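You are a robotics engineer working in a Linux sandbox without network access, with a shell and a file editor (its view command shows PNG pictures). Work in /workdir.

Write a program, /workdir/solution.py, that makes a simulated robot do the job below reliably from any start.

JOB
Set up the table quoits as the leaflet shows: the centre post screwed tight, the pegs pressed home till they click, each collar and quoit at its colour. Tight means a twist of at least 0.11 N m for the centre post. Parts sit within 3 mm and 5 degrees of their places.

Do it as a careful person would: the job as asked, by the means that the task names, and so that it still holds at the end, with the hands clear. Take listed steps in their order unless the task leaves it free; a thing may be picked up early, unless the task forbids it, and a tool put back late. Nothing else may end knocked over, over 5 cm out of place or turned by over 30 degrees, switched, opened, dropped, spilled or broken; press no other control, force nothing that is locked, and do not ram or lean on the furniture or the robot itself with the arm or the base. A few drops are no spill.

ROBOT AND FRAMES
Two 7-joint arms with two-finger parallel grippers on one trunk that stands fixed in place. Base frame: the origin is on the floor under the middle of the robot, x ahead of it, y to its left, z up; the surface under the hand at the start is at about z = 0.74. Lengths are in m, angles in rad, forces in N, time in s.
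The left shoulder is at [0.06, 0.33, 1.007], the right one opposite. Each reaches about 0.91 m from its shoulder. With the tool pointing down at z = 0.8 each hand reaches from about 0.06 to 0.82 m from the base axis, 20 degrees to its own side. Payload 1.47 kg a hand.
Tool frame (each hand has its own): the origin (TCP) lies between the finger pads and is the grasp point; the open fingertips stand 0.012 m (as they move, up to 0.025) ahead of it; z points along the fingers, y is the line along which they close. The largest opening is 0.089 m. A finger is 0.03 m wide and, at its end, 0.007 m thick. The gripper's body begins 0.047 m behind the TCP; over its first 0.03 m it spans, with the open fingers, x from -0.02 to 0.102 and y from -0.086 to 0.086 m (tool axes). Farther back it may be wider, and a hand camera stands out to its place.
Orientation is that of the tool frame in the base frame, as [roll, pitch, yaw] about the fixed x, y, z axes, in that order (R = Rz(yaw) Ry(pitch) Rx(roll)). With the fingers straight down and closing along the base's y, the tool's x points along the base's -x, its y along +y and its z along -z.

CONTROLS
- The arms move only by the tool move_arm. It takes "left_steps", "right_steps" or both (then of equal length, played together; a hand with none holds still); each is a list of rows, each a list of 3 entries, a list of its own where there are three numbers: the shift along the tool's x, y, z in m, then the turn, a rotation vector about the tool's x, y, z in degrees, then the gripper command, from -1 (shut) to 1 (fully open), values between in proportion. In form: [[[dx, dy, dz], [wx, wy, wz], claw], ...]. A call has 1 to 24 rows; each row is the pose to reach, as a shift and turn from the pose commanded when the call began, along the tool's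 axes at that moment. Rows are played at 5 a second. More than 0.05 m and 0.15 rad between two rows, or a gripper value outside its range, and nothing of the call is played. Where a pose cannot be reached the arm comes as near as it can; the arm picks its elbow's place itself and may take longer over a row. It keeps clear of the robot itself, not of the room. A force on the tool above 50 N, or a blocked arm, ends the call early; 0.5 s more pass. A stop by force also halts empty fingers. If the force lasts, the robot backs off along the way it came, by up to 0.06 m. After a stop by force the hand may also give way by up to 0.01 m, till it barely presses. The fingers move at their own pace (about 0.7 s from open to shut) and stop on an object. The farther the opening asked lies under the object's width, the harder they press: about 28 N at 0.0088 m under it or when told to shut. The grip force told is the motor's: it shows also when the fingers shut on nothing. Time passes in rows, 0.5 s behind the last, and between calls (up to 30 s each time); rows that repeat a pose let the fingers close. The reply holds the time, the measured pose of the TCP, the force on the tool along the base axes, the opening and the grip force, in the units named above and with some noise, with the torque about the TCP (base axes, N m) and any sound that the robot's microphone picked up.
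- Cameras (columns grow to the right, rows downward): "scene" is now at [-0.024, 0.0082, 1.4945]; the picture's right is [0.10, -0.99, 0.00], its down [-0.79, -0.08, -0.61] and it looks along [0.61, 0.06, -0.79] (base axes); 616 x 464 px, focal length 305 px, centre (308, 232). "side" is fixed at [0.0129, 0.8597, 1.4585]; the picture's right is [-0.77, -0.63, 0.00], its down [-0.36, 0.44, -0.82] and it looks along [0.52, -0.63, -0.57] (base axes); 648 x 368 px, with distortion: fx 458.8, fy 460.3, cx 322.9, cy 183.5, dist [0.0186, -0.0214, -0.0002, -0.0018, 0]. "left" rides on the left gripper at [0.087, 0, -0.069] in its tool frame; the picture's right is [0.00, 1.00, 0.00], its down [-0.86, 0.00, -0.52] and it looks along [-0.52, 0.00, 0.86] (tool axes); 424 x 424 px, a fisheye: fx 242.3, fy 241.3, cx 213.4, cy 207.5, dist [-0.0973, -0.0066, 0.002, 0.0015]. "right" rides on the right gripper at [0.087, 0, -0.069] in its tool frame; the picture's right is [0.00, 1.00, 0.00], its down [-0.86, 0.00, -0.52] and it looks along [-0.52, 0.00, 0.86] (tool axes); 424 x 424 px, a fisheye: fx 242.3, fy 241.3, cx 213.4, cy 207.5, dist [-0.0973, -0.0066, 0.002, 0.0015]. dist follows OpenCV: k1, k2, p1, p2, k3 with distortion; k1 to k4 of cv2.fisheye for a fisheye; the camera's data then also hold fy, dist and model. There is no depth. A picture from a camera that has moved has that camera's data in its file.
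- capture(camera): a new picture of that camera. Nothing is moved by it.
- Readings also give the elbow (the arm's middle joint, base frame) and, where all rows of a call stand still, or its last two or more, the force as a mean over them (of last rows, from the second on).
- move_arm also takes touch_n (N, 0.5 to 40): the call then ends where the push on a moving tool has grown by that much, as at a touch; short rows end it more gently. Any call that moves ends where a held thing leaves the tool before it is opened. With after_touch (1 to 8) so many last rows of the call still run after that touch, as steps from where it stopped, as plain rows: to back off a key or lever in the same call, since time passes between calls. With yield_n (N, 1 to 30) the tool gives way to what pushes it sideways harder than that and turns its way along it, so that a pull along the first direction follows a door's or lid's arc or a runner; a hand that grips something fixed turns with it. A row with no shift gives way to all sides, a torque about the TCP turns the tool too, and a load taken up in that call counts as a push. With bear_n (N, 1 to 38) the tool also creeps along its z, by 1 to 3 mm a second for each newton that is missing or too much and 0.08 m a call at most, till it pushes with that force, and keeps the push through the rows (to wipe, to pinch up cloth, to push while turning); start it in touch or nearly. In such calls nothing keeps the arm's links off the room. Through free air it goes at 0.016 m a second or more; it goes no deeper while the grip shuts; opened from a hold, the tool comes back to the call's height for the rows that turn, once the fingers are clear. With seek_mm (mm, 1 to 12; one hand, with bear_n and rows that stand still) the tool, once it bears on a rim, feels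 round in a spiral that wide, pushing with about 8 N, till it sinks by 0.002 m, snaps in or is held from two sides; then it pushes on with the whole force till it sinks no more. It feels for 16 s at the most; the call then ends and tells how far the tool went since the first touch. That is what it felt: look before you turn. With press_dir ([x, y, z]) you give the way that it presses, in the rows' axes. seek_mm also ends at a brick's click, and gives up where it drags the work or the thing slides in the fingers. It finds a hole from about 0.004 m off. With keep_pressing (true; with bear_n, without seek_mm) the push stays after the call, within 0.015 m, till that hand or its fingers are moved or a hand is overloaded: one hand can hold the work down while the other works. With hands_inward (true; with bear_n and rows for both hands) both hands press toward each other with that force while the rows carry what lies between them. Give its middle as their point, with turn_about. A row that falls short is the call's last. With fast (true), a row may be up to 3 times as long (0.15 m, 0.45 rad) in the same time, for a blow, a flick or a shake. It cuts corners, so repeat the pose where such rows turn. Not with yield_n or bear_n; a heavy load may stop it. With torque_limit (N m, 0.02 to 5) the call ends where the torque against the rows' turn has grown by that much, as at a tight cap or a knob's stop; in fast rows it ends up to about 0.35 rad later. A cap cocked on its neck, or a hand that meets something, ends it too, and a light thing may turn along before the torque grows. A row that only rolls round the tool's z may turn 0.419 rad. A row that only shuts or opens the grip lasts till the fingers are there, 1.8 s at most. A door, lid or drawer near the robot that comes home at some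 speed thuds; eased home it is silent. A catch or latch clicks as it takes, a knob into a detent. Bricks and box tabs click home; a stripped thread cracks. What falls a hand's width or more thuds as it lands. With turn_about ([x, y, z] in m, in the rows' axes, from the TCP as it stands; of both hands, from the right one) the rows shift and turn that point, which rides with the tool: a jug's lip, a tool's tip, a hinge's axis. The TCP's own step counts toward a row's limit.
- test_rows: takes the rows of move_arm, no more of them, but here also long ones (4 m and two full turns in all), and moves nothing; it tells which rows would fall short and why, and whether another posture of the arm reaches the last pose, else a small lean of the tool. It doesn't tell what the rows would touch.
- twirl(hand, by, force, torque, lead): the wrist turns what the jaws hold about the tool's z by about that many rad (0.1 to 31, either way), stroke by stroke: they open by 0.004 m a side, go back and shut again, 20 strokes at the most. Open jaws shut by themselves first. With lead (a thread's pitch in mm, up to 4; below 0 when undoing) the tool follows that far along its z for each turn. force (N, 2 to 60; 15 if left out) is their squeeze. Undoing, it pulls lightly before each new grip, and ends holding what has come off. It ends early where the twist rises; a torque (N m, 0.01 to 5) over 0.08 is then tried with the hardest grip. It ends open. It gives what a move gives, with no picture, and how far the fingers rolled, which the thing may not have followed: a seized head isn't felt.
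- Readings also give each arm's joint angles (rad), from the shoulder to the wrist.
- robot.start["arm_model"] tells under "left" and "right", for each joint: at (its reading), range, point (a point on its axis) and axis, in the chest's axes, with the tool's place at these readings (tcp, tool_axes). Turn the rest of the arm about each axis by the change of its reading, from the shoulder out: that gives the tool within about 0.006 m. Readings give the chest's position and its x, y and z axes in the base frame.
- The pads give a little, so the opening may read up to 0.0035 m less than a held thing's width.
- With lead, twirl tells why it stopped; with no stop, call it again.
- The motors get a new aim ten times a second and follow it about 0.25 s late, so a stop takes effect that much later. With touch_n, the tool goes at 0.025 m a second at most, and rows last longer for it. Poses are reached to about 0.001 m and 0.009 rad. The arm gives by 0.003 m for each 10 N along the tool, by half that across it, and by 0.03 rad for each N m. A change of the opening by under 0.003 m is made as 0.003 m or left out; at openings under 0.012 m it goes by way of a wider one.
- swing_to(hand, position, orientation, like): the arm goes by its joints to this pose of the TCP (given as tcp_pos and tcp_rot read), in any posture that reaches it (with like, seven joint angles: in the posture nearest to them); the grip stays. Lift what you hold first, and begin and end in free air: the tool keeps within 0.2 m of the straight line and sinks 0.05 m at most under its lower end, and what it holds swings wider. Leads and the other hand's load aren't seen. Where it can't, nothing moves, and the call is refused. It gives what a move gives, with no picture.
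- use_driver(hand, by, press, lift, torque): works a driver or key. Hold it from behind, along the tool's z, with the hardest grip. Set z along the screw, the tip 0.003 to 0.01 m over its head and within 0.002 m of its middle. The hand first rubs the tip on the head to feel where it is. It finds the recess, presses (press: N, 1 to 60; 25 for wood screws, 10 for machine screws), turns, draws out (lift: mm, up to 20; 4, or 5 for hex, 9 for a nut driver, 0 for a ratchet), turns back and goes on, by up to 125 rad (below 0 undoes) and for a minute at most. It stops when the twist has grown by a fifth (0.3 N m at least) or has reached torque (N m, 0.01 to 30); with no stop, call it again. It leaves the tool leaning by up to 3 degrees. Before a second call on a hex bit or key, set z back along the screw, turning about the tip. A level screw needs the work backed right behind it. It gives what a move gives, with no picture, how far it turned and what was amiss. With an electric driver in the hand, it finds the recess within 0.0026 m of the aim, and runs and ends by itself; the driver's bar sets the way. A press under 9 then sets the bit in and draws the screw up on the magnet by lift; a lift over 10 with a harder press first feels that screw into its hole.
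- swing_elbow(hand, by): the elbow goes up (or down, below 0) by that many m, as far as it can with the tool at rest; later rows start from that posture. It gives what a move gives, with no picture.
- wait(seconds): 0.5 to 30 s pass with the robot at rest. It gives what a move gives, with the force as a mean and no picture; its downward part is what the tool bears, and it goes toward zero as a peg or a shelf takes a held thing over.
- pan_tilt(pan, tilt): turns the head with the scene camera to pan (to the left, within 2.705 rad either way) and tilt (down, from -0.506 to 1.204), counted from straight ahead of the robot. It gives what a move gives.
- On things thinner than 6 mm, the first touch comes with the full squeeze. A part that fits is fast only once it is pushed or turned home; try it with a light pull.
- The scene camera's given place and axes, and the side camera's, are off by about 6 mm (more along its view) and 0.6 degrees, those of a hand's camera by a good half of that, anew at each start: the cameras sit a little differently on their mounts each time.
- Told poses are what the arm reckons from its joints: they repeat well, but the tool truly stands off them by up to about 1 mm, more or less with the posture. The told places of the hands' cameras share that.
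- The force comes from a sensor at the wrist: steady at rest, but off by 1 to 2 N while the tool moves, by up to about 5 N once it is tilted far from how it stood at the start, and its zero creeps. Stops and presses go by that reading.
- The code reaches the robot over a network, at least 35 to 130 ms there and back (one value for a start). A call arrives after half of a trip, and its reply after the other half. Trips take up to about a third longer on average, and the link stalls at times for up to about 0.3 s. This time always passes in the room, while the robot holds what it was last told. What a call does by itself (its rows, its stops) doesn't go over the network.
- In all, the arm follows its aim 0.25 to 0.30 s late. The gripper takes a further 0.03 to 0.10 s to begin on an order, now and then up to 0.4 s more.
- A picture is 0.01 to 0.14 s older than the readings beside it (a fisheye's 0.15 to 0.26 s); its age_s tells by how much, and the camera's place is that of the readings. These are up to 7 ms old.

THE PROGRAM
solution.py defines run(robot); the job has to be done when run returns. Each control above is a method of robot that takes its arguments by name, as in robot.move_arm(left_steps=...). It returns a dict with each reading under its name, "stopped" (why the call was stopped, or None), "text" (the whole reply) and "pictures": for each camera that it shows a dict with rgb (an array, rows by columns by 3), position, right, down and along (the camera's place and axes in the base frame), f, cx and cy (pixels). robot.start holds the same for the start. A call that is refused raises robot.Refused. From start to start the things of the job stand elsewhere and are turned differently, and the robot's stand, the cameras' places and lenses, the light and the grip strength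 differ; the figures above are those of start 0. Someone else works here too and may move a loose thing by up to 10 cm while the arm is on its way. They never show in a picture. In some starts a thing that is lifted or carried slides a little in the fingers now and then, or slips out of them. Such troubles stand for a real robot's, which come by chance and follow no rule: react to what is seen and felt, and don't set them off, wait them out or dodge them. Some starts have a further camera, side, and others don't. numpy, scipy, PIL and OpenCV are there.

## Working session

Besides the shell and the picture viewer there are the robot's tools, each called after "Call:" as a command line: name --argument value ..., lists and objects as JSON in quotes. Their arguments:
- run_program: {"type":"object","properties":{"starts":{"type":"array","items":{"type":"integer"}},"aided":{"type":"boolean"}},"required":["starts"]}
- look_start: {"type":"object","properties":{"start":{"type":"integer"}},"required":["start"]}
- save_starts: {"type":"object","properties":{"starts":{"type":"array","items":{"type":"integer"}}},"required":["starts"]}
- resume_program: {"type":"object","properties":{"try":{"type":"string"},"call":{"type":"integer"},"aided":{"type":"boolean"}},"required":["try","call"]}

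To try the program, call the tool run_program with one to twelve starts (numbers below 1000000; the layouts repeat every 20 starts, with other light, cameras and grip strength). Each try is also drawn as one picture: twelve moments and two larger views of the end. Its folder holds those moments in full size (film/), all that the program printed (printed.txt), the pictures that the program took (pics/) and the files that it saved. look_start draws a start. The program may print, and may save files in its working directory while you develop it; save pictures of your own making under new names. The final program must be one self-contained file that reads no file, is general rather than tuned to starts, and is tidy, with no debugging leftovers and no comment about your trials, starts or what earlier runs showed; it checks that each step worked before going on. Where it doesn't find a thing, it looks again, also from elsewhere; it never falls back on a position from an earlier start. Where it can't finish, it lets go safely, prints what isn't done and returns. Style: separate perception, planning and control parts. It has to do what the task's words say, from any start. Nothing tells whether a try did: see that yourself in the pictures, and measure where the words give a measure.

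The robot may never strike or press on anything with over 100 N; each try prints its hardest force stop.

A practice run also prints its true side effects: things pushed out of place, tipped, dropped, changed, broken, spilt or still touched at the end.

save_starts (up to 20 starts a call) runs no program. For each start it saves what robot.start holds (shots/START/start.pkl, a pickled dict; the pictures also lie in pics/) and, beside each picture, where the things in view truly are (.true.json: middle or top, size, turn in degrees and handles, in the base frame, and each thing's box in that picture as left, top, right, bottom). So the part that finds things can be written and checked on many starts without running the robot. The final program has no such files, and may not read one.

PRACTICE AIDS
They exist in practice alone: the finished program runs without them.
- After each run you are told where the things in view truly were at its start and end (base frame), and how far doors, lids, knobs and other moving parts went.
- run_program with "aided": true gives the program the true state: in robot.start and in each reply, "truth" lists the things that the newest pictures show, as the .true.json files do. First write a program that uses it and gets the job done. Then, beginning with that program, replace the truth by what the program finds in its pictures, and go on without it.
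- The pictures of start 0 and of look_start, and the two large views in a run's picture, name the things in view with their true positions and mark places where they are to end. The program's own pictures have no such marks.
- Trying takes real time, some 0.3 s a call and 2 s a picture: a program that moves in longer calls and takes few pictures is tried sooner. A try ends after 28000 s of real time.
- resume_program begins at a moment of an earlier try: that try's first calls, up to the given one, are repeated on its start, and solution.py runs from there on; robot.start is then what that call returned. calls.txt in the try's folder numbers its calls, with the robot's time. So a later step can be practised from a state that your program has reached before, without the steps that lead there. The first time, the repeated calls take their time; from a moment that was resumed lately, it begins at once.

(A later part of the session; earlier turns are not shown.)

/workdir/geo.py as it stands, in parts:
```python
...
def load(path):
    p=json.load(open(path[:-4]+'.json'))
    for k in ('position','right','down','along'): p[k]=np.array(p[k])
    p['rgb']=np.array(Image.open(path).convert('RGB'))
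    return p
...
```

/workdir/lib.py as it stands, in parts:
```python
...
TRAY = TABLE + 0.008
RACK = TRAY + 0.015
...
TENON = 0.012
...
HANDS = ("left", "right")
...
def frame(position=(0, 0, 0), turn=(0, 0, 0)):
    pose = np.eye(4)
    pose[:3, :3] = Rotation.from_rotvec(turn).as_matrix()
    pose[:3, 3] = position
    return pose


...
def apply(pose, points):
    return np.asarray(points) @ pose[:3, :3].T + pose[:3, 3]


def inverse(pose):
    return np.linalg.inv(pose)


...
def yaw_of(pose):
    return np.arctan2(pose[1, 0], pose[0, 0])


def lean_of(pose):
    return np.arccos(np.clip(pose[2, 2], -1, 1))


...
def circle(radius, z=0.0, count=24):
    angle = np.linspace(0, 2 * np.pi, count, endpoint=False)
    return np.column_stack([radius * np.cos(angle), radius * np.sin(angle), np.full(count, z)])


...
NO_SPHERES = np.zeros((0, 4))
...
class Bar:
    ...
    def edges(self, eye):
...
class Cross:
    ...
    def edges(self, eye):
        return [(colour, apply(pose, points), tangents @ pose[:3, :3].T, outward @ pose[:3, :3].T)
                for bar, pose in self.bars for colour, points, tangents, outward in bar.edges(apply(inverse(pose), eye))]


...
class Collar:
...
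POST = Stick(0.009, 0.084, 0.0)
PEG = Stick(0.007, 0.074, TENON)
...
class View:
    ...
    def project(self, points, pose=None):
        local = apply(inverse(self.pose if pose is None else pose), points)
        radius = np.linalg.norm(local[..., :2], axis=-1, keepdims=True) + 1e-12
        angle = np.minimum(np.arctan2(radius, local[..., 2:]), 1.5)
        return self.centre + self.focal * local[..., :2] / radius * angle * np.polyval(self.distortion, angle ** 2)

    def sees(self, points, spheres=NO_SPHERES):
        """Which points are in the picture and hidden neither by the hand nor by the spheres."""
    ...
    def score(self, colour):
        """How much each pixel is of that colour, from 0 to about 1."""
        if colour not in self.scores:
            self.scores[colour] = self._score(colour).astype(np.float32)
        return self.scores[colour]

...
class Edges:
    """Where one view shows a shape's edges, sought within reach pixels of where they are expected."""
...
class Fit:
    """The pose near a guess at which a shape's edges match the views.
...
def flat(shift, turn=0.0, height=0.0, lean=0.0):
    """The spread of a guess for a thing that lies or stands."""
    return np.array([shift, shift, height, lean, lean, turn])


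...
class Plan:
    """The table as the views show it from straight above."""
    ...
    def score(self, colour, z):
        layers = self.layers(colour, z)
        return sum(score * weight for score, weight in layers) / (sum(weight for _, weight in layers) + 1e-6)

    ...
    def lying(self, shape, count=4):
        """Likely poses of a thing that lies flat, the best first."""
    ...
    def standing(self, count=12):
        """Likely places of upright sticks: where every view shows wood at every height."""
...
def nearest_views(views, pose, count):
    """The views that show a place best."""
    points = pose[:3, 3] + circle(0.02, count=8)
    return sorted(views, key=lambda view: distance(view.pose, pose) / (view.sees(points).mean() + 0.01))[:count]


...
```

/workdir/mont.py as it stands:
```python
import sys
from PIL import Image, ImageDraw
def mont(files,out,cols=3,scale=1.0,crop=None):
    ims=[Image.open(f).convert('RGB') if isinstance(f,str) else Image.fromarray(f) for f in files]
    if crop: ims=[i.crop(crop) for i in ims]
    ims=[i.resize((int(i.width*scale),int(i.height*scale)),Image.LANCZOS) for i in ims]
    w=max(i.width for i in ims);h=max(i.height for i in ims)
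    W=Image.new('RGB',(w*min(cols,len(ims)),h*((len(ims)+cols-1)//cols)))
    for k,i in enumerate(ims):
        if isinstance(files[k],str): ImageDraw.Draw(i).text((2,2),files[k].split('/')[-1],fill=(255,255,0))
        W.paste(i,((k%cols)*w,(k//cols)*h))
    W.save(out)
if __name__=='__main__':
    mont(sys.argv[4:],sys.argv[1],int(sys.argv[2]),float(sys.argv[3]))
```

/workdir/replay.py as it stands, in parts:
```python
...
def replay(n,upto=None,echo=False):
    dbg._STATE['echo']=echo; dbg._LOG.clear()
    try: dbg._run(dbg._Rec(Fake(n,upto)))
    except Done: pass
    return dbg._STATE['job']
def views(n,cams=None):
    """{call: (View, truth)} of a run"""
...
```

```bash
cd /workdir && cut -c1-230 runs/012_start0/trace.txt | head -150
```

```text
15 t31   cross True [0.6086 0.0539 0.75  ] y0.5 l0.0 m0.93/212 | err [ 3.6  3.9 -0. ] y-90.0 T0
15 t31   leaflet [ 0.775  -0.1425  0.74  ] [0.859  0.2975 1.02  ] trays 0.133
25 t53   calib 5 [ 1.8  2.4 -3.2] [-1.6  4.   2. ] [0.6053 0.0503 0.75  ] y0.3 l0.0 0.88 | err [ 0.3  0.3 -0. ] y-90.0 T0
27 t60      . l  [0.3604, 0.5281, 1.0] F [-0.1, -0.1, -0.2] Tz 0.01 w 0.0888 
37 t79   calib 5 [-3.5 -0.2  0.1] [3.7 1.3 5. ] [0.6057 0.0499 0.75  ] y0.0 l0.0 0.92 | err [ 0.7 -0.1 -0. ] y-90.0 T0
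37 t79   leaflet [ 0.775  -0.1425  0.74  ] [0.859  0.2975 1.02  ] trays 0.122
37 t79   found upper bar [0.4538 0.3876 0.758 ] y-93.7 l0.0
37 t79   found centre post [0.627  0.2599 0.7902] y-0.0 l0.2
37 t79   found peg [0.6164 0.4536 0.7881] y0.0 l0.1
37 t79   found peg [0.6186 0.3022 0.7881] y0.0 l0.2
37 t79   found peg [0.5924 0.0385 0.788 ] y-0.0 l0.2
37 t79   found peg [0.6138 0.4333 0.7881] y0.0 l0.4
37 t79   found green collar [0.5395 0.3616 0.7545] y0.0 l0.0
37 t79   found red collar [0.5632 0.3193 0.7545] y-0.0 l0.0
37 t79   found blue collar [0.6057 0.5936 0.7465] y0.0 l0.0
37 t79   found yellow collar [0.5424 0.2534 0.7563] y-0.0 l2.9
37 t79   found white collar None
37 t79   found green quoit [ 0.4317 -0.3237  0.7512] y-0.4 l12.5
37 t79   found red quoit [ 0.6597 -0.3824  0.7535] y0.0 l0.0
37 t79   found blue quoit [ 0.4756 -0.2094  0.7535] y0.0 l0.0
37 t79   found yellow quoit [ 0.5937 -0.2665  0.7535] y0.0 l0.0
37 t79   found white quoit [ 0.559  -0.1884  0.7535] y-0.0 l0.0
37 t79   dt 6.7
37 t79   transfer upper bar ('left', array([ 0.458,  0.447,  0.773, -1.635, -0.   ,  0.   ]), 0.048, np.float64(1.38)) dt 0.1
37 t79 FETCH upper bar
37 t79   transfer upper bar ('left', array([ 0.458,  0.447,  0.773, -1.635, -0.   ,  0.   ]), 0.048, np.float64(1.38)) dt 0.1
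40 t95   track upper bar True [0.4547 0.388  0.758 ] y-93.8 l0.0 m0.95/466 3 | err [-0.3  0.   0. ] y-94.0 T0
40 t95   transfer upper bar ('left', array([ 0.459,  0.448,  0.773, -1.636, -0.   ,  0.   ]), 0.048, np.float64(1.39)) dt 0.1
41 t97      . l  [0.4579, 0.4476, 0.8812] F [0.2, 0.2, -0.1] Tz 0.0 w 0.0483 
43 t99   track upper bar True [0.4549 0.3883 0.758 ] y-93.8 l0.0 m0.95/477 3 | err [-0.1  0.3  0. ] y-94.0 T0
45 t102      . l {'touch_n': 4} [0.4593, 0.448, 0.7731] F [0.0, 0.2, 0.2] Tz 0.0 w 0.0483 
46 t104      . l  [0.4592, 0.448, 0.7731] F [0.3, 0.0, 0.2] Tz 0.0 w 0.0359 
48 t106      . l  [0.4598, 0.4484, 0.8796] F [-0.1, 0.0, 0.0] Tz 0.01 w 0.0 ['stopped in row 5 (left hand): the held thing left the tool; the commanded pose is now the measured one']
48 t106 SETBACK the upper bar left the fingers
49 t108      . l  [0.4596, 0.448, 0.8796] F [-0.1, -0.1, 0.0] Tz 0.0 w 0.012 
50 t109 SURVEY
62 t130   cross True [0.6064 0.0504 0.75  ] y0.4 l0.0 m0.99/211 | err [ 1.4  0.4 -0. ] y-90.0 T0
62 t130   found upper bar [0.4676 0.3927 0.758 ] y-101.1 l0.0
62 t130   found centre post [0.6272 0.26   0.7904] y-0.0 l0.2
62 t130   found peg [0.6161 0.4532 0.7882] y-0.0 l0.1
62 t130   found peg [0.5927 0.0269 0.788 ] y0.0 l0.2
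62 t130   found peg [0.6136 0.434  0.788 ] y0.0 l0.3
62 t130   found peg None
62 t130   found green collar [0.5397 0.3616 0.7545] y-0.0 l0.0
62 t130   found red collar [0.5635 0.3192 0.7545] y-0.0 l0.0
62 t130   found blue collar [0.6057 0.5936 0.7465] y0.0 l0.0
62 t130   found yellow collar [0.5424 0.2537 0.7545] y-0.0 l0.0
62 t130   found white collar None
62 t130   found green quoit [ 0.4316 -0.3242  0.7515] y-0.4 l12.6
62 t130   found red quoit [ 0.6594 -0.3828  0.7535] y0.0 l0.0
62 t130   found blue quoit [ 0.4757 -0.2096  0.7535] y-0.0 l0.0
62 t130   found yellow quoit [ 0.5937 -0.267   0.7535] y-0.0 l0.0
62 t130   found white quoit [ 0.5591 -0.1888  0.7535] y0.0 l0.0
62 t130   dt 6.0
62 t130   leaflet [ 0.775  -0.1425  0.74  ] [0.859  0.2975 1.02  ] trays 0.122
62 t130   transfer upper bar ('left', array([ 0.479,  0.452,  0.773, -1.765, -0.   ,  0.   ]), 0.048, np.float64(1.49)) dt 0.1
62 t130 FETCH upper bar
62 t130   transfer upper bar ('left', array([ 0.479,  0.452,  0.773, -1.765, -0.   ,  0.   ]), 0.048, np.float64(1.49)) dt 0.1
64 t144   track upper bar True [0.4684 0.3929 0.758 ] y-101.1 l0.0 m0.94/473 3 | err [-0.6 -0.1  0. ] y-101.0 T0
64 t144   transfer upper bar ('left', array([ 0.48 ,  0.452,  0.773, -1.765, -0.   ,  0.   ]), 0.048, np.float64(1.49)) dt 0.1
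65 t146      . l  [0.4789, 0.4518, 0.8802] F [0.1, -0.2, 0.4] Tz 0.0 w 0.0487 
67 t148   track upper bar True [0.4686 0.3931 0.758 ] y-101.2 l0.0 m0.93/489 3 | err [-0.4  0.1  0. ] y-101.0 T0
69 t151      . l {'touch_n': 4} [0.4803, 0.4522, 0.7731] F [0.4, -0.1, 0.3] Tz 0.01 w 0.0483 
70 t152      . l  [0.4802, 0.4523, 0.7732] F [0.2, 0.1, 0.5] Tz -0.05 w 0.0359 
74 t160   held upper bar [ 0.3 -0.2 -0.3] [0.  0.3 0. ] m0.86/96 nominal | err [0.3 1.5 0.1] y0.0 T0 at [0.55 0.05 0.85 0.01 0.   0.  ]
74 t160   cross True [0.6051 0.0508 0.75  ] y0.3 l0.0 m0.95/193 | err [ 0.1  0.8 -0. ] y-90.0 T0
76 t162   held upper bar [-0.  -0.4 -0.1] [0.  0.2 0. ] m0.97/94 nominal | err [ 0.3  1.4 -0.3] y0.0 T0 at [0.54 0.05 0.8  0.01 0.   0.  ]
76 t162   cross True [0.6052 0.0503 0.75  ] y0.3 l0.0 m0.83/207 | err [ 0.2  0.3 -0. ] y-90.0 T0
77 t165      . l {'touch_n': 4} [0.5451, 0.0492, 0.7651] F [0.2, -0.1, 0.0] Tz 0.0 w 0.0359 ['stopped in row 11 (left hand): the force on the tool changed by as much as was asked; the commanded pose now l']
78 t166      . l  [0.5452, 0.0492, 0.7651] F [0.2, -0.1, 0.1] Tz 0.0 w 0.0477 
80 t168   cross True [0.6053 0.0495 0.75  ] y0.4 l0.0 m0.95/369 | err [ 0.3  0.5 -0. ] y-90.0 T0
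80 t168   seated upper bar [ 0.5  0.1 -1.3] l0.9 m0.95/160 | err [ 0.8  0.5 -1.3] y0.0 T0
80 t168   transfer centre post ('left', array([ 0.627,  0.26 ,  0.817, -0.175, -0.001,  0.003]), 0.03, np.float64(0.0)) dt 0.1
80 t168 FETCH centre post
80 t168   transfer centre post ('left', array([ 0.627,  0.26 ,  0.817, -0.175, -0.001,  0.003]), 0.03, np.float64(0.0)) dt 0.1
82 t171   track centre post True [0.6271 0.2594 0.7898] y-0.0 l0.4 m0.94/399 3 | err [ 0.1  0.4 -0.2] y-88.0 T0
82 t171   transfer centre post ('left', array([ 0.627,  0.259,  0.817, -0.175, -0.002,  0.007]), 0.03, np.float64(0.0)) dt 0.1
83 t173      . l  [0.6271, 0.2605, 0.8869] F [0.1, -0.3, 0.1] Tz 0.0 w 0.0296 
85 t174   track centre post True [0.6275 0.2594 0.7899] y-0.0 l0.3 m0.98/417 3 | err [ 0.5  0.4 -0.1] y-88.0 T0
87 t178      . l {'touch_n': 4} [0.6279, 0.2596, 0.8169] F [0.3, 0.1, 0.0] Tz 0.0 w 0.0296 
88 t179      . l  [0.6279, 0.2596, 0.8169] F [0.3, 0.2, 0.0] Tz 0.0 w 0.0181 
91 t185   held centre post [-1.7  0.2 -1.1] [-0.  -1.7 -0. ] m0.65/72 nominal | err [0.6 1.5 1.9] y-20.0 T0 at [ 0.61  0.05  0.9   1.05 -0.   -0.  ]
91 t185   cross True [0.6054 0.0491 0.75  ] y0.4 l0.0 m0.68/393 | err [ 0.4  0.1 -0. ] y-90.0 T0
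93 t187   held centre post [-1.5  0.2 -1. ] [-0.  -1.7 -0. ] m0.41/71 nominal | err [0.1 1.1 2. ] y-20.0 T0 at [ 0.61  0.05  0.85  1.05 -0.   -0.  ]
93 t187   cross True [0.6056 0.049  0.75  ] y0.5 l0.0 m0.66/360 | err [ 0.6  0.  -0. ] y-90.0 T0
98 t194      . l {'touch_n': 4} [0.6057, 0.0492, 0.8434] F [0.0, -0.1, 0.0] Tz 0.0 w 0.0176 ['stopped in row 4 (left hand): the force on the tool changed by as much as was asked; the commanded pose now li']
99 t197      . l {'bear_n': 8, 'seek_mm': 4} [0.6067, 0.0495, 0.8349] F [0.0, 0.1, -0.2] Tz 0.0 w 0.0176 ['the left tool went since the first touch: [0.0009, 0.0004, -0.0082]', 'stopped in row 5 (left hand): it sank and bears agai
100 t198      . l  [0.6067, 0.0495, 0.8349] F [0.3, -0.1, 0.1] Tz 0.01 w 0.0296 
102 t199   cross True [0.6065 0.0489 0.75  ] y0.4 l0.0 m0.69/356 | err [ 0.5  0.9 -0. ] y-90.0 T0
102 t199   seated centre post [ 0.1 -0.2  3.1] l0.1 m0.52/146 | err [ 0.6  0.8 -0.9] y-20.0 T0
102 t199 SCREW_POST
103 t200      . l  [0.607, 0.0497, 0.8641] F [0.3, -0.2, -0.1] Tz 0.0 w 0.0397 
105 t204   cross True [0.6066 0.0487 0.75  ] y0.3 l0.0 m0.85/363 | err [ 0.6  0.7 -0. ] y-90.0 T0
107 t206      . l  [0.6069, 0.0488, 0.8285] F [-0.1, -0.1, 0.3] Tz 0.01 w 0.0181 
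108 t212      . l {'bear_n': 7, 'torque_limit': 0.08} [0.6078, 0.0479, 0.8274] F [0.6, 0.1, 6.4] Tz 0.02 w 0.0181 
109 t214      . l  [0.6077, 0.0479, 0.8273] F [0.3, -0.3, -0.3] Tz 0.01 w 0.0397 
110 t214      . l  [0.6077, 0.0479, 0.8274] F [0.3, -0.3, -0.4] Tz 0.01 w 0.0397 
113 t223   cross True [0.6084 0.0479 0.75  ] y-0.4 l0.0 m0.84/312 | err [ 0.4  0.9 -0. ] y-91.0 T0
119 t232      . l  [0.6084, 0.0479, 0.8275] F [-0.4, -0.5, 0.1] Tz 0.01 w 0.0176 
120 t237      . l {'bear_n': 7, 'torque_limit': 0.08} [0.6091, 0.0476, 0.8265] F [-0.1, -0.2, 6.6] Tz 0.02 w 0.0176 
121 t238      . l  [0.6091, 0.0479, 0.8265] F [0.4, -0.1, 0.1] Tz 0.0 w 0.0397 
122 t239      . l  [0.609, 0.0479, 0.8265] F [0.4, -0.1, 0.1] Tz 0.01 w 0.0397 
125 t248   cross True [0.6103 0.048  0.75  ] y-0.8 l0.0 m0.82/313 | err [ 1.3  1.  -0. ] y-92.0 T0
131 t257      . l  [0.6103, 0.0479, 0.8282] F [-0.2, -0.3, 0.3] Tz 0.0 w 0.0181 
132 t262      . l {'bear_n': 7, 'torque_limit': 0.08} [0.6109, 0.0475, 0.8272] F [-0.4, 0.2, 6.6] Tz 0.01 w 0.0181 
133 t263      . l  [0.6108, 0.0475, 0.8271] F [0.4, -0.3, 0.1] Tz 0.0 w 0.0397 
134 t264      . l  [0.6108, 0.0475, 0.8272] F [0.3, -0.2, 0.1] Tz 0.01 w 0.0397 
137 t273   cross True [0.6124 0.0475 0.75  ] y-1.4 l0.0 m0.71/319 | err [ 1.4  0.5 -0. ] y-93.0 T0
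142 t280      . l  [0.6122, 0.0475, 0.827] F [-0.6, -0.6, -0.1] Tz -0.01 w 0.0181 
143 t285      . l {'bear_n': 7, 'torque_limit': 0.08} [0.6143, 0.0472, 0.8262] F [1.8, -1.7, 4.8] Tz 0.01 w 0.0181 
144 t287      . l  [0.6144, 0.0473, 0.8261] F [0.2, -0.3, 0.1] Tz 0.0 w 0.0397 
145 t288      . l  [0.6143, 0.0473, 0.8262] F [0.3, -0.1, 0.1] Tz 0.0 w 0.0397 
147 t297 SETBACK the left arm fell short by 0.006 m
148 t298 SURVEY
160 t320   cross True [0.6152 0.0465 0.75  ] y-3.1 l0.0 m0.74/406 | err [ 1.2 -0.5 -0. ] y-94.0 T0
160 t320   found peg [0.6163 0.4534 0.7881] y-0.0 l0.1
160 t320   found peg [0.8136 0.0255 0.7884] y0.0 l0.1
160 t320   found peg [0.6174 0.3496 0.7884] y0.0 l0.2
160 t320   found peg [0.611  0.3638 0.7883] y0.0 l0.1
160 t320   found green collar [0.5398 0.3613 0.7545] y0.0 l0.0
160 t320   found red collar [0.5635 0.3191 0.7545] y-0.0 l0.0
160 t320   found blue collar [0.606  0.5936 0.7465] y0.0 l0.0
160 t320   found yellow collar [0.5426 0.2533 0.7562] y-0.0 l2.4
160 t320   found white collar None
160 t320   found green quoit [ 0.4317 -0.3243  0.7514] y-0.5 l13.0
160 t320   found red quoit [ 0.6597 -0.3833  0.7535] y0.0 l0.0
160 t320   found blue quoit [ 0.4757 -0.2099  0.7535] y0.0 l0.0
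160 t320   found yellow quoit [ 0.5938 -0.2674  0.7535] y0.0 l0.0
160 t320   found white quoit [ 0.5592 -0.1892  0.7535] y0.0 l0.0
160 t320   dt 2.6
160 t320   leaflet [ 0.775  -0.1425  0.74  ] [0.859  0.2975 1.02  ] trays 0.134
160 t320 SCREW_POST
161 t328      . l  [0.5204, 0.1298, 0.9456] F [0.2, -0.3, 0.7] Tz 0.01 w 0.0397 
163 t332   cross True [0.6151 0.0466 0.75  ] y-3.3 l0.0 m0.73/375 | err [ 1.1 -0.4 -0. ] y-94.0 T0
169 t340      . l  [0.6152, 0.0465, 0.8287] F [0.0, -0.7, 0.2] Tz 0.0 w 0.0176 
170 t347      . l {'bear_n': 7, 'torque_limit': 0.08} [0.6179, 0.0467, 0.8279] F [1.2, -0.1, 5.8] Tz 0.0 w 0.0176 
171 t348      . l  [0.6179, 0.0467, 0.8278] F [0.2, -0.4, -0.1] Tz 0.0 w 0.0397 
172 t349      . l  [0.6179, 0.0467, 0.8279] F [0.4, -0.4, -0.1] Tz 0.0 w 0.0397 
174 t358 SETBACK the left arm fell short by 0.006 m
175 t360 SURVEY
187 t381   cross True [0.6188 0.0453 0.75  ] y-4.5 l0.0 m0.74/417 | err [ 1.8 -0.7 -0. ] y-95.0 T0
187 t381   found peg [0.6245 0.3648 0.7882] y0.0 l0.0
187 t381   found peg [0.6255 0.3148 0.7883] y-0.0 l0.2
187 t381   found peg [0.8137 0.0257 0.7883] y-0.0 l0.1
187 t381   found peg [0.616  0.4533 0.7881] y-0.0 l0.1
187 t381   found green collar [0.5396 0.3615 0.7545] y-0.0 l0.0
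187 t381   found red collar [0.5633 0.3191 0.7545] y-0.0 l0.0
187 t381   found blue collar [0.606  0.5936 0.7465] y-0.0 l0.0
187 t381   found yellow collar [0.5425 0.2535 0.7562] y-0.0 l2.5
187 t381   found white collar None
```

```bash
cd /workdir && grep -v found runs/012_start0/trace.txt | cut -c1-200 | sed -n '108,160p'; python3 - <<'E'
import pickle,numpy as np
s,L=pickle.load(open('runs/012_start0/log.pkl','rb'))
for i in list(range(103,122))+list(range(143,149)):
    n,k,r=L[i-1]
    if n=='move_arm': print(i,len(k['left_steps']),r['t'],r['left_tcp_pos'],r['left_tcp_rot'],r['left_joint angles'],np.round(k['left_steps'][-1][0],4),np.round(k['left_steps'][-1][1],1))
E
```

```text
198 t406      . l  [0.6192, 0.046, 0.8285] F [0.6, -0.7, 0.0] Tz 0.06 w 0.0181 
199 t407      . l  [0.6193, 0.0462, 0.8285] F [-0.2, 0.0, 0.5] Tz 0.0 w 0.0181 
200 t409      . l  [0.6193, 0.0462, 0.8285] F [-0.3, 0.0, 0.7] Tz -0.04 w 0.0181 
201 t410      . l  [0.6193, 0.0461, 0.8285] F [-0.2, 0.3, 0.2] Tz 0.0 w 0.0181 
202 t411      . l  [0.6193, 0.0461, 0.8285] F [0.2, -0.3, -0.1] Tz -0.01 w 0.0397 
203 t412      . l  [0.6193, 0.0461, 0.8285] F [0.2, -0.3, 0.0] Tz 0.0 w 0.0397 
205 t418      . l  [0.6182, 0.0459, 0.8283] F [0.5, -0.4, -0.1] Tz -0.01 w 0.0397 
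206 t418   cross False [0.6181 0.0459 0.75  ] y-4.7 l0.0 m0.00/334 | err [-1.9  0.9 -0. ] y-119.0 T0
206 t418 SETBACK the cross is not where it was
207 t419 SURVEY
219 t441   cross True [0.6205 0.0448 0.75  ] y-28.7 l0.0 m0.88/416 | err [ 0.5 -0.2 -0. ] y-119.0 T0
219 t441   dt 2.5
219 t441   leaflet [ 0.775  -0.1425  0.74  ] [0.859  0.2975 1.02  ] trays 0.135
219 t441 SCREW_POST
220 t448      . l  [0.5216, 0.13, 0.9462] F [0.3, -0.6, 0.4] Tz 0.03 w 0.0403 
222 t453   cross True [0.6204 0.0449 0.75  ] y-28.8 l0.0 m0.71/335 | err [ 0.4 -0.1 -0. ] y-119.0 T0
226 t458      . l  [0.6203, 0.0447, 0.8292] F [0.4, -0.3, 0.2] Tz 0.0 w 0.0176 
227 t460      . l {'bear_n': 7, 'torque_limit': 0.08} [0.6226, 0.0446, 0.8293] F [0.3, -1.1, 0.3] Tz -0.01 w 0.0176 ['stopped in row 3 (left hand): the torque grew by the amount asked; the commanded p
227 t460 TIGHTEN
228 t461      . l  [0.6226, 0.045, 0.8293] F [-0.2, 0.2, 1.2] Tz 0.05 w 0.0176 
229 t462      . l  [0.6223, 0.0448, 0.8293] F [0.5, -0.3, 0.0] Tz 0.01 w 0.0176 
230 t463      . l  [0.6223, 0.0449, 0.8293] F [-0.3, 0.2, 0.1] Tz -0.02 w 0.0176 
231 t464      . l  [0.6223, 0.0451, 0.8293] F [0.7, -0.6, 0.0] Tz 0.03 w 0.0176 
232 t465      . l  [0.6222, 0.0451, 0.8293] F [0.1, 0.1, -0.1] Tz 0.01 w 0.0176 
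233 t466      . l  [0.6221, 0.045, 0.8293] F [0.5, -0.3, 0.0] Tz -0.01 w 0.0176 
234 t468      . l  [0.6221, 0.045, 0.8293] F [0.5, -0.4, 0.0] Tz -0.01 w 0.0397 
235 t468      . l  [0.6221, 0.045, 0.8292] F [0.4, -0.3, 0.0] Tz -0.01 w 0.0397 
237 t471   cross False [0.6204 0.0449 0.75  ] y-28.8 l0.0 m0.01/337 | err [-2.6 -0.1 -0. ] y-156.0 T0
237 t471 SETBACK the cross is not where it was
238 t472 SURVEY
250 t494   cross True [0.6232 0.0464 0.75  ] y-65.1 l0.0 m0.86/401 | err [ 0.2  1.4 -0. ] y-156.0 T0
250 t494   dt 2.7
250 t494   leaflet [ 0.775  -0.1425  0.74  ] [0.859  0.2975 1.02  ] trays 0.138
250 t494 SCREW_POST
251 t502      . l  [0.5206, 0.1297, 0.9457] F [0.4, -0.5, 0.6] Tz 0.03 w 0.0403 
253 t507   cross True [0.6231 0.0457 0.75  ] y-65.2 l0.0 m0.87/381 | err [ 0.1  0.7 -0. ] y-156.0 T0
259 t515      . l  [0.6225, 0.0456, 0.829] F [-0.8, -0.4, 0.5] Tz 0.0 w 0.0181 
260 t516      . l {'bear_n': 7, 'torque_limit': 0.08} [0.6237, 0.0454, 0.8288] F [0.2, -0.2, 0.2] Tz -0.04 w 0.0176 ['stopped in row 3 (left hand): the torque grew by the amount asked; the commanded p
260 t516 TIGHTEN
261 t518      . l  [0.6237, 0.0453, 0.8288] F [0.7, -0.7, 0.1] Tz 0.04 w 0.0176 
262 t519      . l  [0.6238, 0.0454, 0.8288] F [0.5, -0.2, -0.1] Tz 0.0 w 0.0176 
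263 t520      . l  [0.6237, 0.0452, 0.8288] F [0.4, -0.9, 0.2] Tz -0.04 w 0.0176 
264 t521      . l  [0.6238, 0.0454, 0.8288] F [0.9, -0.4, 0.1] Tz 0.09 w 0.0176 
265 t522      . l  [0.6238, 0.0453, 0.8288] F [0.4, -0.6, 0.2] Tz -0.03 w 0.0176 
266 t524      . l  [0.6238, 0.0453, 0.8288] F [0.5, -0.3, 0.2] Tz 0.01 w 0.0176 
267 t525      . l  [0.6237, 0.0453, 0.8288] F [0.5, -0.4, 0.2] Tz -0.04 w 0.0176 
268 t526      . l  [0.6236, 0.0452, 0.8289] F [0.5, -0.6, -0.1] Tz -0.01 w 0.0397 
269 t526      . l  [0.6236, 0.0453, 0.8289] F [0.5, -0.6, -0.1] Tz -0.01 w 0.0397 
271 t529   cross False [0.6231 0.0457 0.75  ] y-65.2 l0.0 m0.02/350 | err [-0.9  0.7 -0. ] y167.0 T0
271 t529 SETBACK the cross is not where it was
272 t531 SURVEY
284 t552   cross True [0.6243 0.0452 0.75  ] y-102.9 l0.0 m0.75/417 | err [ 0.3  0.2 -0. ] y167.0 T0
284 t552   dt 2.8
103 1 200.2 [0.607, 0.0497, 0.8641] [-3.136, 0.002, 1.054] [0.04, 0.668, 0.576, 1.51, -0.391, 1.086, 1.758] [0. 0. 0.] [0. 0. 0.]
104 14 203.6 [0.6064, 0.0489, 0.8692] [-3.14, 0.001, 1.826] [0.136, 0.623, 0.442, 1.52, -0.286, 1.063, 2.47] [-0.0007 -0.0001 -0.004 ] [ -0.3  -0.  -44.1]
106 5 205.3 [0.6069, 0.0488, 0.8284] [-3.14, 0.001, 1.826] [0.15, 0.677, 0.415, 1.552, -0.305, 0.977, 2.482] [-0.0003  0.0001  0.0401] [-0.  0.  0.]
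107 1 206.4 [0.6069, 0.0488, 0.8285] [-3.14, 0.003, 1.826] [0.15, 0.675, 0.415, 1.553, -0.305, 0.976, 2.482] [0. 0. 0.] [0. 0. 0.]
108 23 212.0 [0.6078, 0.0479, 0.8274] [-3.138, 0.007, -2.773] [-0.248, 0.953, 1.042, 1.51, -0.867, 1.183, -1.824] [0. 0. 0.] [  0.    0.  263.6]
109 1 213.5 [0.6077, 0.0479, 0.8273] [-3.138, 0.007, -2.775] [-0.248, 0.951, 1.042, 1.511, -0.867, 1.182, -1.826] [0. 0. 0.] [0. 0. 0.]
110 1 214.3 [0.6077, 0.0479, 0.8274] [-3.138, 0.007, -2.775] [-0.248, 0.951, 1.042, 1.511, -0.867, 1.182, -1.826] [0. 0. 0.] [0. 0. 0.]
111 24 219.6 [0.6063, 0.0493, 0.8246] [3.14, 0.002, 0.148] [0.049, 0.716, 0.55, 1.553, -0.419, 0.993, 0.869] [ 0.0005  0.0007 -0.0011] [-4.000e-01 -1.000e-01 -1.674e+02]
112 16 223.4 [0.6059, 0.0491, 0.8243] [-3.136, 0.002, 1.826] [0.267, 0.654, 0.26, 1.564, -0.188, 0.951, 2.412] [-0.0003 -0.0003 -0.0006] [  0.2  -0.1 -96.2]
114 4 224.9 [0.6078, 0.0481, 0.8257] [-3.136, 0.002, 1.826] [0.271, 0.66, 0.26, 1.55, -0.188, 0.96, 2.412] [-0.0014  0.0017 -0.0012] [-0.1  0.   0. ]
115 4 226.3 [0.6076, 0.0481, 0.8267] [-3.136, 0.002, 1.824] [0.271, 0.658, 0.26, 1.55, -0.188, 0.962, 2.412] [-0.0001  0.0001 -0.0008] [-0.1  0.   0. ]
116 4 227.6 [0.6079, 0.048, 0.8275] [-3.138, -0.007, 1.826] [0.276, 0.66, 0.257, 1.541, -0.194, 0.972, 2.417] [-0.0001  0.0002 -0.0006] [-0.1  0.  -0. ]
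117 4 229.0 [0.6079, 0.048, 0.8276] [-3.138, -0.007, 1.826] [0.276, 0.66, 0.257, 1.541, -0.194, 0.972, 2.417] [-0.0001  0.0001 -0.0004] [-0.1 -0.1  0. ]
118 4 230.4 [0.6086, 0.048, 0.8275] [-3.136, 0.002, 1.824] [0.271, 0.66, 0.26, 1.545, -0.188, 0.965, 2.41] [-0.0001  0.0001 -0.0004] [-0.1 -0.1  0. ]
119 1 231.6 [0.6084, 0.0479, 0.8275] [-3.138, 0.002, 1.824] [0.271, 0.658, 0.26, 1.546, -0.187, 0.963, 2.41] [0. 0. 0.] [0. 0. 0.]
120 23 237.1 [0.6091, 0.0476, 0.8265] [-3.138, 0.003, -2.773] [-0.201, 0.901, 0.953, 1.51, -0.782, 1.138, -1.866] [0. 0. 0.] [  0.    0.  263.6]
121 1 238.5 [0.6091, 0.0479, 0.8265] [-3.14, 0.003, -2.773] [-0.201, 0.901, 0.953, 1.51, -0.78, 1.14, -1.866] [0. 0. 0.] [0. 0. 0.]
143 23 285.4 [0.6143, 0.0472, 0.8262] [-3.138, 0.002, -2.772] [-0.112, 0.838, 0.806, 1.494, -0.651, 1.087, -1.936] [0. 0. 0.] [  0.    0.  263.6]
144 1 286.8 [0.6144, 0.0473, 0.8261] [-3.14, 0.002, -2.772] [-0.11, 0.838, 0.806, 1.492, -0.651, 1.089, -1.937] [0. 0. 0.] [0. 0. 0.]
145 1 287.6 [0.6143, 0.0473, 0.8262] [-3.14, 0.002, -2.772] [-0.11, 0.838, 0.806, 1.492, -0.649, 1.089, -1.937] [0. 0. 0.] [0. 0. 0.]
146 24 292.9 [0.6109, 0.0467, 0.8225] [-3.138, 0.004, 0.143] [0.26, 0.679, 0.278, 1.529, -0.211, 0.967, 0.742] [ 0.0011  0.0005 -0.0018] [-1.000e-01 -1.000e-01 -1.674e+02]
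147 16 296.7 [0.6107, 0.0477, 0.8235] [-3.138, -0.002, 1.82] [0.517, 0.656, -0.054, 1.536, 0.042, 0.955, 2.267] [-0.0007 -0.0002 -0.0011] [  0.1  -0.  -96.1]
148 5 298.3 [0.6104, 0.048, 0.8821] [-3.138, -0.002, 1.82] [0.518, 0.583, -0.061, 1.482, 0.04, 1.082, 2.269] [ 0.0001 -0.0002 -0.0583] [-0. -0. -0.]
```

```bash
cd /workdir && cat > dev.py <<'E'
import pickle, json, glob, time, sys
import numpy as np, cv2
from PIL import Image
from replay import *
from mont import mont
np.set_printoptions(precision=4,suppress=True,linewidth=200)
def draw(view,items=(),scale=2,spheres=NO_SPHERES,crop=None,centre=None,marks=True):
    im=cv2.resize(np.clip(view.rgb*150,0,255).astype(np.uint8),None,fx=scale,fy=scale,interpolation=cv2.INTER_CUBIC)
    allp=[]
    for shape,pose in items:
        for g in shape.edges(apply(inverse(pose),view.pose[:3,3])):
            if not len(g[1]): continue
            X=apply(pose,g[1]); s=view.sees(X,spheres)
            for uv,k in zip(view.project(X),s):
                if marks: cv2.circle(im,tuple(int(round(v)) for v in (uv+.5)*scale-.5),1,(255,0,255) if k else (90,90,255),-1)
                allp.append(uv)
        if marks:
            e=Edges(view,shape,pose,2,spheres)
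            for uv in e.targets: cv2.circle(im,tuple(int(round(v)) for v in (uv+.5)*scale-.5),1,(0,255,0),-1)
    if crop:
        c=(np.clip(np.mean(allp,0) if centre is None else view.project(np.array(centre)),crop,424-crop)*scale).astype(int); r=int(crop*scale); im=im[c[1]-r:c[1]+r,c[0]-r:c[0]+r]
    return im
def ps(T): return '%s yaw %.1f lean %.1f'%(T[:3,3],np.degrees(yaw_of(T)),np.degrees(lean_of(T)))
def gray(a): return np.repeat(np.clip(a*255,0,255).astype(np.uint8)[...,None],3,2)
def top(a): return np.ascontiguousarray(a[::-1,::-1])
def run_views(n):
    """views of a run with calibrated cameras"""
    j=replay(n,45); V=views(n,{h:j.arms[h].camera for h in HANDS}); return j,V
E
python3 - <<'E'
from dev import *
j,V=run_views(12)
print(list(V))
mont([draw(V[i],scale=1) for i in (6,8,11,13,15,40)]+[draw(V[i],scale=2.12,crop=100,centre=apply(V[i].tool,(0,0,0.03)))  for i in (85,91,93)],'pics/m.png',3,1)
E
```

```text
Traceback (most recent call last):
  File "<stdin>", line 2, in <module>
  File "/workdir/dev.py", line 28, in run_views
    j=replay(n,45); V=views(n,{h:j.arms[h].camera for h in HANDS}); return j,V
  File "/workdir/replay.py", line 23, in replay
    try: dbg._run(dbg._Rec(Fake(n,upto)))
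         ~~~~~~~~^^^^^^^^^^^^^^^^^^^^^^^^
  File "/workdir/dbg.py", line 1574, in run
    Job(robot).work()
    ~~~~~~~~~~~~~~~^^
  File "/workdir/dbg.py", line 1560, in work
    self.get_bearings()
    ~~~~~~~~~~~~~~~~~^^
  File "/workdir/dbg.py", line 1263, in get_bearings
    views = self.overview(SURVEY)
  File "/workdir/dbg.py", line 1240, in overview
    views = [self.look_at(self.arms[hand], (*spot, TABLE), 1.05, 0.0, CAMERA_TILT) for hand in spots for spot in spots[hand]]
             ~~~~~~~~~~~~^^^^^^^^^^^^^^^^^^^^^^^^^^^^^^^^^^^^^^^^^^^^^^^^^^^^^^^^^
  File "/workdir/dbg.py", line 1237, in look_at
    return arm.look()
           ~~~~~~~~^^
  File "/workdir/dbg.py", line 1185, in look
    picture = self.link.call("capture", camera=self.hand)["pictures"][self.hand]
              ~~~~~~~~~~~~~~^^^^^^^^^^^^^^^^^^^^^^^^^^^^^
  File "/workdir/dbg.py", line 1026, in call
    reply = getattr(self.robot, control)(**arguments)
  File "/workdir/dbg.py", line 1597, in f
    try: r = getattr(s._r, name)(**k)
             ~~~~~~~~~~~~~~~~~~~^^^^^
  File "/workdir/replay.py", line 19, in f
    return dict(r,pictures={c:picture(s.f,s.i,c,p) for c,p in r['pictures'].items()})
                              ~~~~~~~^^^^^^^^^^^^^
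  File "/workdir/replay.py", line 8, in picture
    def picture(f,i,c,p): return dict(p,rgb=np.array(Image.open('%s/pics/%03d_%s.png'%(f,i,c)).convert('RGB')))
                                                     ~~~~~~~~~~^^^^^^^^^^^^^^^^^^^^^^^^^^^^^^^
FileNotFoundError: [Errno 2] No such file or directory: '/workdir/runs/012_start0/pics/006_right.png'
```

```bash
cd /workdir && ls runs/012_start0/pics | grep png | tr '\n' ' '; head -20 runs/012_start0/calls.txt; wc -l lib.py; du -sh runs/012_start0
```

```text
000_left.png 000_right.png 000_scene.png 000_side.png 008_right.png 011_right.png 015_left.png 017_left.png 020_left.png 023_left.png 025_left.png 028_left.png 030_left.png 033_left.png 039_right.png 041_right.png 044_right.png 046_right.png 049_right.png 053_left.png 057_left.png 070_right.png 072_right.png 076_left.png 078_left.png 081_left.png 084_left.png 087_left.png 096_left.png 098_left.png 102_left.png 105_left.png 108_left.png 115_left.png 117_left.png 127_left.png 131_left.png 140_left.png 154_left.png 167_left.png 183_right.png 185_right.png 189_left.png 191_left.png 193_left.png 197_left.png 213_right.png 215_right.png 219_left.png 221_left.png 223_left.png 227_left.png 244_left.png 248_right.png 250_right.png 253_left.png 255_left.png 258_left.png 261_left.png 277_left.png 281_right.png 283_right.png 286_left.png 289_left.png 291_left.png 294_left.png 313_left.png 317_right.png 319_right.png 323_left.png 325_left.png 327_left.png 330_left.png 348_left.png 1 5.4 s move_arm
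2 7.2 s move_arm
3 12.5 s move_arm
4 14.3 s move_arm
5 16.9 s move_arm
6 16.9 s capture
7 19.7 s move_arm
8 19.8 s capture
9 23.6 s move_arm
10 25.9 s move_arm
11 26.0 s capture
12 28.6 s move_arm
13 28.7 s capture
14 31.2 s move_arm
15 31.3 s capture
16 38.4 s move_arm
17 38.5 s capture
18 42.9 s move_arm
19 42.9 s capture
20 45.7 s move_arm
1574 lib.py
24M	runs/012_start0
```

```bash
cd /workdir && python3 - <<'E'
s=open('replay.py').read()
s=s.replace('''def picture(f,i,c,p): return dict(p,rgb=np.array(Image.open('%s/pics/%03d_%s.png'%(f,i,c)).convert('RGB')))''','''_files={}
def picture(f,i,c,p):
    if f not in _files:
        log=pickle.load(open(f+'/log.pkl','rb'))[1]
        names=sorted((n for n in glob.glob(f+'/pics/*.png') if '/000_' not in n),key=lambda n:int(n.split('/')[-1].split('_')[0]))
        calls=[k for k,e in enumerate(log,1) if e[0]=='capture']
        if len(names)!=len(calls): print('picture count differs',len(names),len(calls))
        _files[f]=dict(zip(calls,names))
    return dict(p,rgb=np.array(Image.open(_files[f][i]).convert('RGB')))''')
open('replay.py','w').write(s)
E
python3 - <<'E'
from dev import *
j,V=run_views(12)
print(list(V))
mont([draw(V[i],scale=1) for i in (6,8,11,13,15,40)]+[draw(V[i],scale=2.12,crop=100,centre=apply(V[i].tool,(0,0,0.03)))  for i in (85,91,93)],'pics/m.png',3,1)
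E
```

```text
[6, 8, 11, 13, 15, 17, 19, 21, 23, 25, 29, 31, 33, 35, 37, 40, 43, 53, 55, 58, 60, 62, 64, 67, 74, 76, 80, 82, 85, 91, 93, 102, 105, 113, 125, 137, 151, 153, 156, 158, 160, 163, 178, 180, 183, 185, 187, 190, 206, 210, 212, 215, 217, 219, 222, 237, 241, 243, 246, 248, 250, 253, 271, 275, 277, 280, 282, 284, 287, 304]
```

View /workdir/pics/m.png

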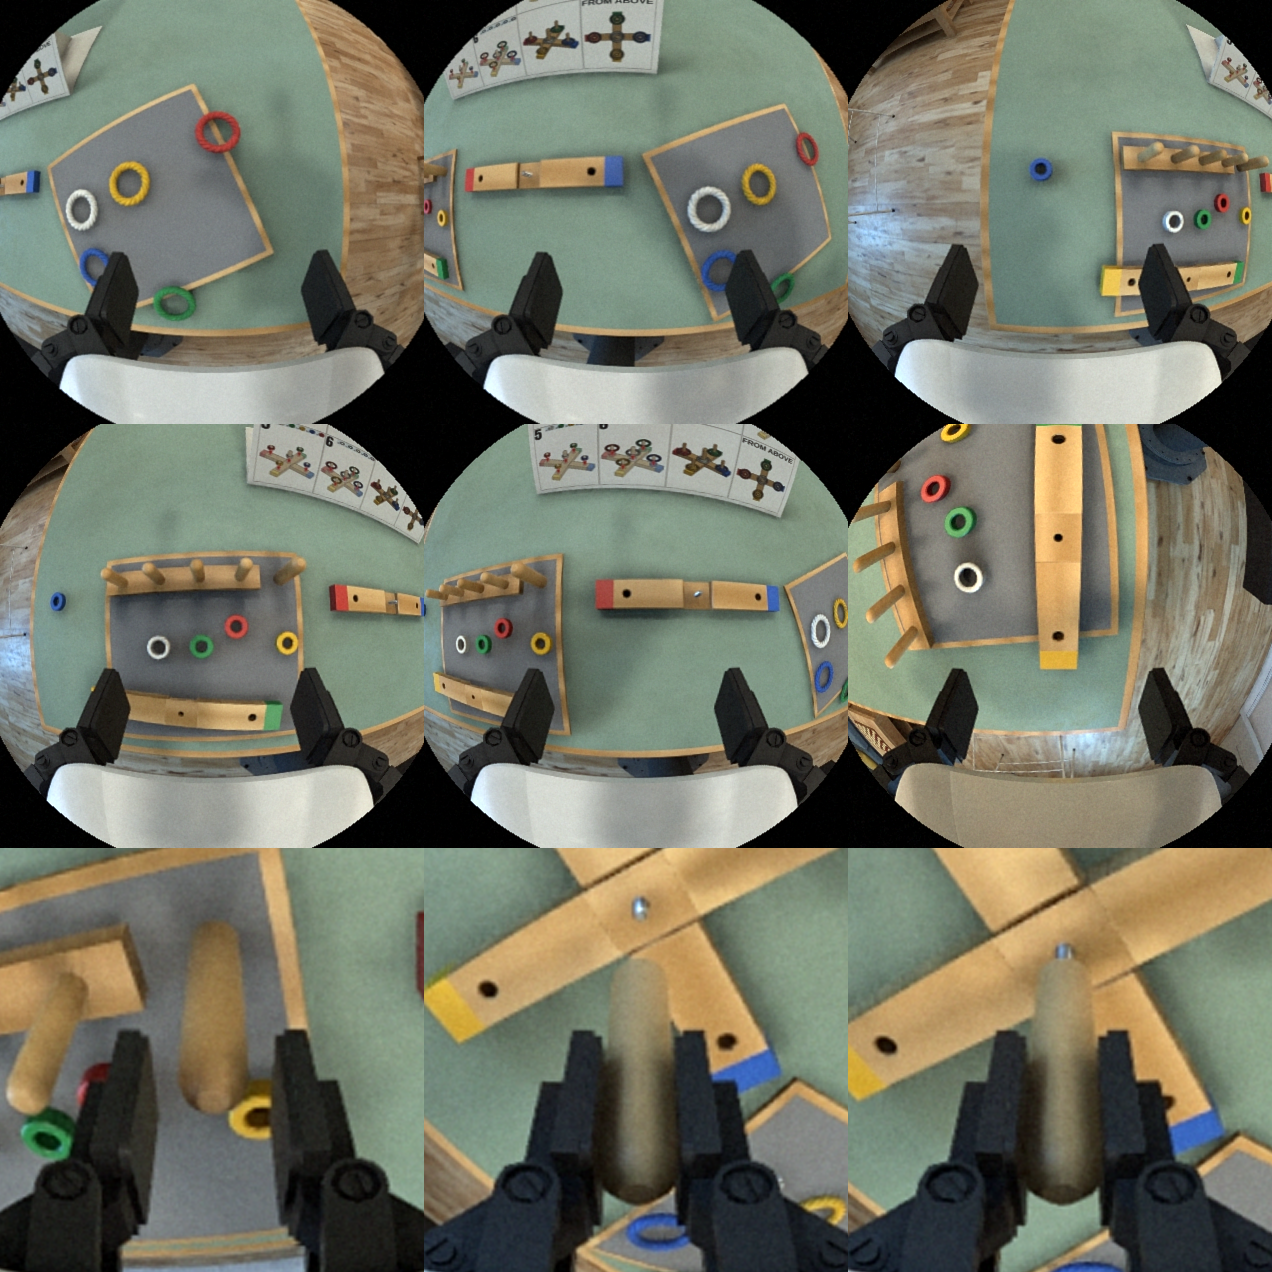

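```bash
cd /workdir && python3 - <<'E'
from dev import *
j,V=run_views(12)
vs=[V[i] for i in (6,8,11,13,15)]
P=Plan(vs)
print(np.array(P.standing()))
for place in P.standing():
    for shape in (PEG,POST):
        guess = frame((*place, (RACK - TENON if shape is PEG else TRAY) + shape.height / 2))
        f=Fit(shape,guess,nearest_views(vs,guess,3),flat(0.008,0,0.0005,0.004),NO_SPHERES,5); print(place,shape.width,ps(f.pose),round(f.match,2),f.expected)
layers = [layer for z in (RACK + 0.022, RACK + 0.037, RACK + 0.052) for layer in P.layers("wood", z)]
seen = sum((weight > 0).astype(np.float32) for _, weight in layers)
wood = sum(score * (weight > 0) for score, weight in layers) / np.maximum(seen, 5)
for g in P.lying(Collar('white')): print(ps(g))
print([ps(g) for g in P.lying(Collar('white'))])
im=np.vstack([gray(top(wood)),gray(top(P.score('white',TRAY+.009))),gray(top(P.score('felt',TRAY)))])
mont([im,np.vstack([gray(V[13].score('wood')),gray(V[13].score('white'))])],'pics/m.png',2,1.2)
E
```

```text
[[ 0.6275  0.26  ]
 [ 0.6175  0.455 ]
 [ 0.595   0.0475]
 [ 0.405  -0.145 ]
 [ 0.5925  0.0775]
 [ 0.8     0.0425]
 [ 0.5925  0.1   ]
 [ 0.4025 -0.3825]
 [ 0.615   0.435 ]
 [ 0.5925  0.0275]
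 [ 0.615   0.3475]
 [ 0.62    0.3   ]]
[0.6275 0.26  ] 0.014 [0.6269 0.2598 0.7882] yaw -0.0 lean 0.1 0.78 322
[0.6275 0.26  ] 0.018 [0.627  0.2599 0.7902] yaw -0.0 lean 0.2 0.9 416
[0.6175 0.455 ] 0.014 [0.6164 0.4536 0.7881] yaw 0.0 lean 0.1 0.55 292
[0.6175 0.455 ] 0.018 [0.6143 0.4522 0.7898] yaw -0.0 lean 0.0 0.46 396
[0.595  0.0475] 0.014 [0.5938 0.0493 0.7879] yaw -0.0 lean 0.2 0.4 313
[0.595  0.0475] 0.018 [0.5955 0.0457 0.7897] yaw -0.0 lean 0.4 0.42 414
[ 0.405 -0.145] 0.014 [ 0.4053 -0.1455  0.7881] yaw 0.0 lean 0.0 0.22 155
[ 0.405 -0.145] 0.018 [ 0.4097 -0.1461  0.7899] yaw 0.0 lean 0.0 0.17 224
[0.5925 0.0775] 0.014 [0.5923 0.0756 0.7882] yaw 0.0 lean 0.2 0.34 315
[0.5925 0.0775] 0.018 [0.5935 0.0793 0.7898] yaw 0.0 lean 0.3 0.27 434
[0.8    0.0425] 0.014 [0.7981 0.0448 0.788 ] yaw -0.0 lean 0.1 0.4 335
[0.8    0.0425] 0.018 [0.7976 0.0456 0.7898] yaw -0.0 lean 0.1 0.31 404
[0.5925 0.1   ] 0.014 [0.5921 0.0955 0.7882] yaw 0.0 lean 0.2 0.34 318
[0.5925 0.1   ] 0.018 [0.5925 0.0912 0.7899] yaw -0.0 lean 0.4 0.28 435
[ 0.4025 -0.3825] 0.014 [ 0.4024 -0.3842  0.788 ] yaw 0.0 lean 0.0 0.12 156
[ 0.4025 -0.3825] 0.018 [ 0.4066 -0.3816  0.79  ] yaw -0.0 lean 0.0 0.14 208
[0.615 0.435] 0.014 [0.6138 0.4333 0.7881] yaw 0.0 lean 0.4 0.42 319
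[0.615 0.435] 0.018 [0.6181 0.4352 0.7897] yaw -0.0 lean 0.1 0.46 420
[0.5925 0.0275] 0.014 [0.5919 0.0244 0.7881] yaw -0.0 lean 0.2 0.45 280
[0.5925 0.0275] 0.018 [0.5942 0.0215 0.7904] yaw 0.0 lean 0.4 0.29 385
[0.615  0.3475] 0.014 [0.6173 0.3497 0.7882] yaw 0.0 lean 0.2 0.4 317
[0.615  0.3475] 0.018 [0.6148 0.3479 0.7899] yaw 0.0 lean 0.1 0.46 433
[0.62 0.3 ] 0.014 [0.6186 0.3022 0.7881] yaw 0.0 lean 0.2 0.5 314
[0.62 0.3 ] 0.018 [0.6219 0.2974 0.7902] yaw -0.0 lean 0.3 0.55 434
[ 0.985  -0.0825  0.7525] yaw 0.0 lean 0.0
[0.795  0.28   0.7525] yaw 0.0 lean 0.0
[0.455  0.795  0.7525] yaw 0.0 lean 0.0
[0.985  0.1075 0.7525] yaw 0.0 lean 0.0
['[ 0.985  -0.0825  0.7525] yaw 0.0 lean 0.0', '[0.795  0.28   0.7525] yaw 0.0 lean 0.0', '[0.455  0.795  0.7525] yaw 0.0 lean 0.0', '[0.985  0.1075 0.7525] yaw 0.0 lean 0.0']
```

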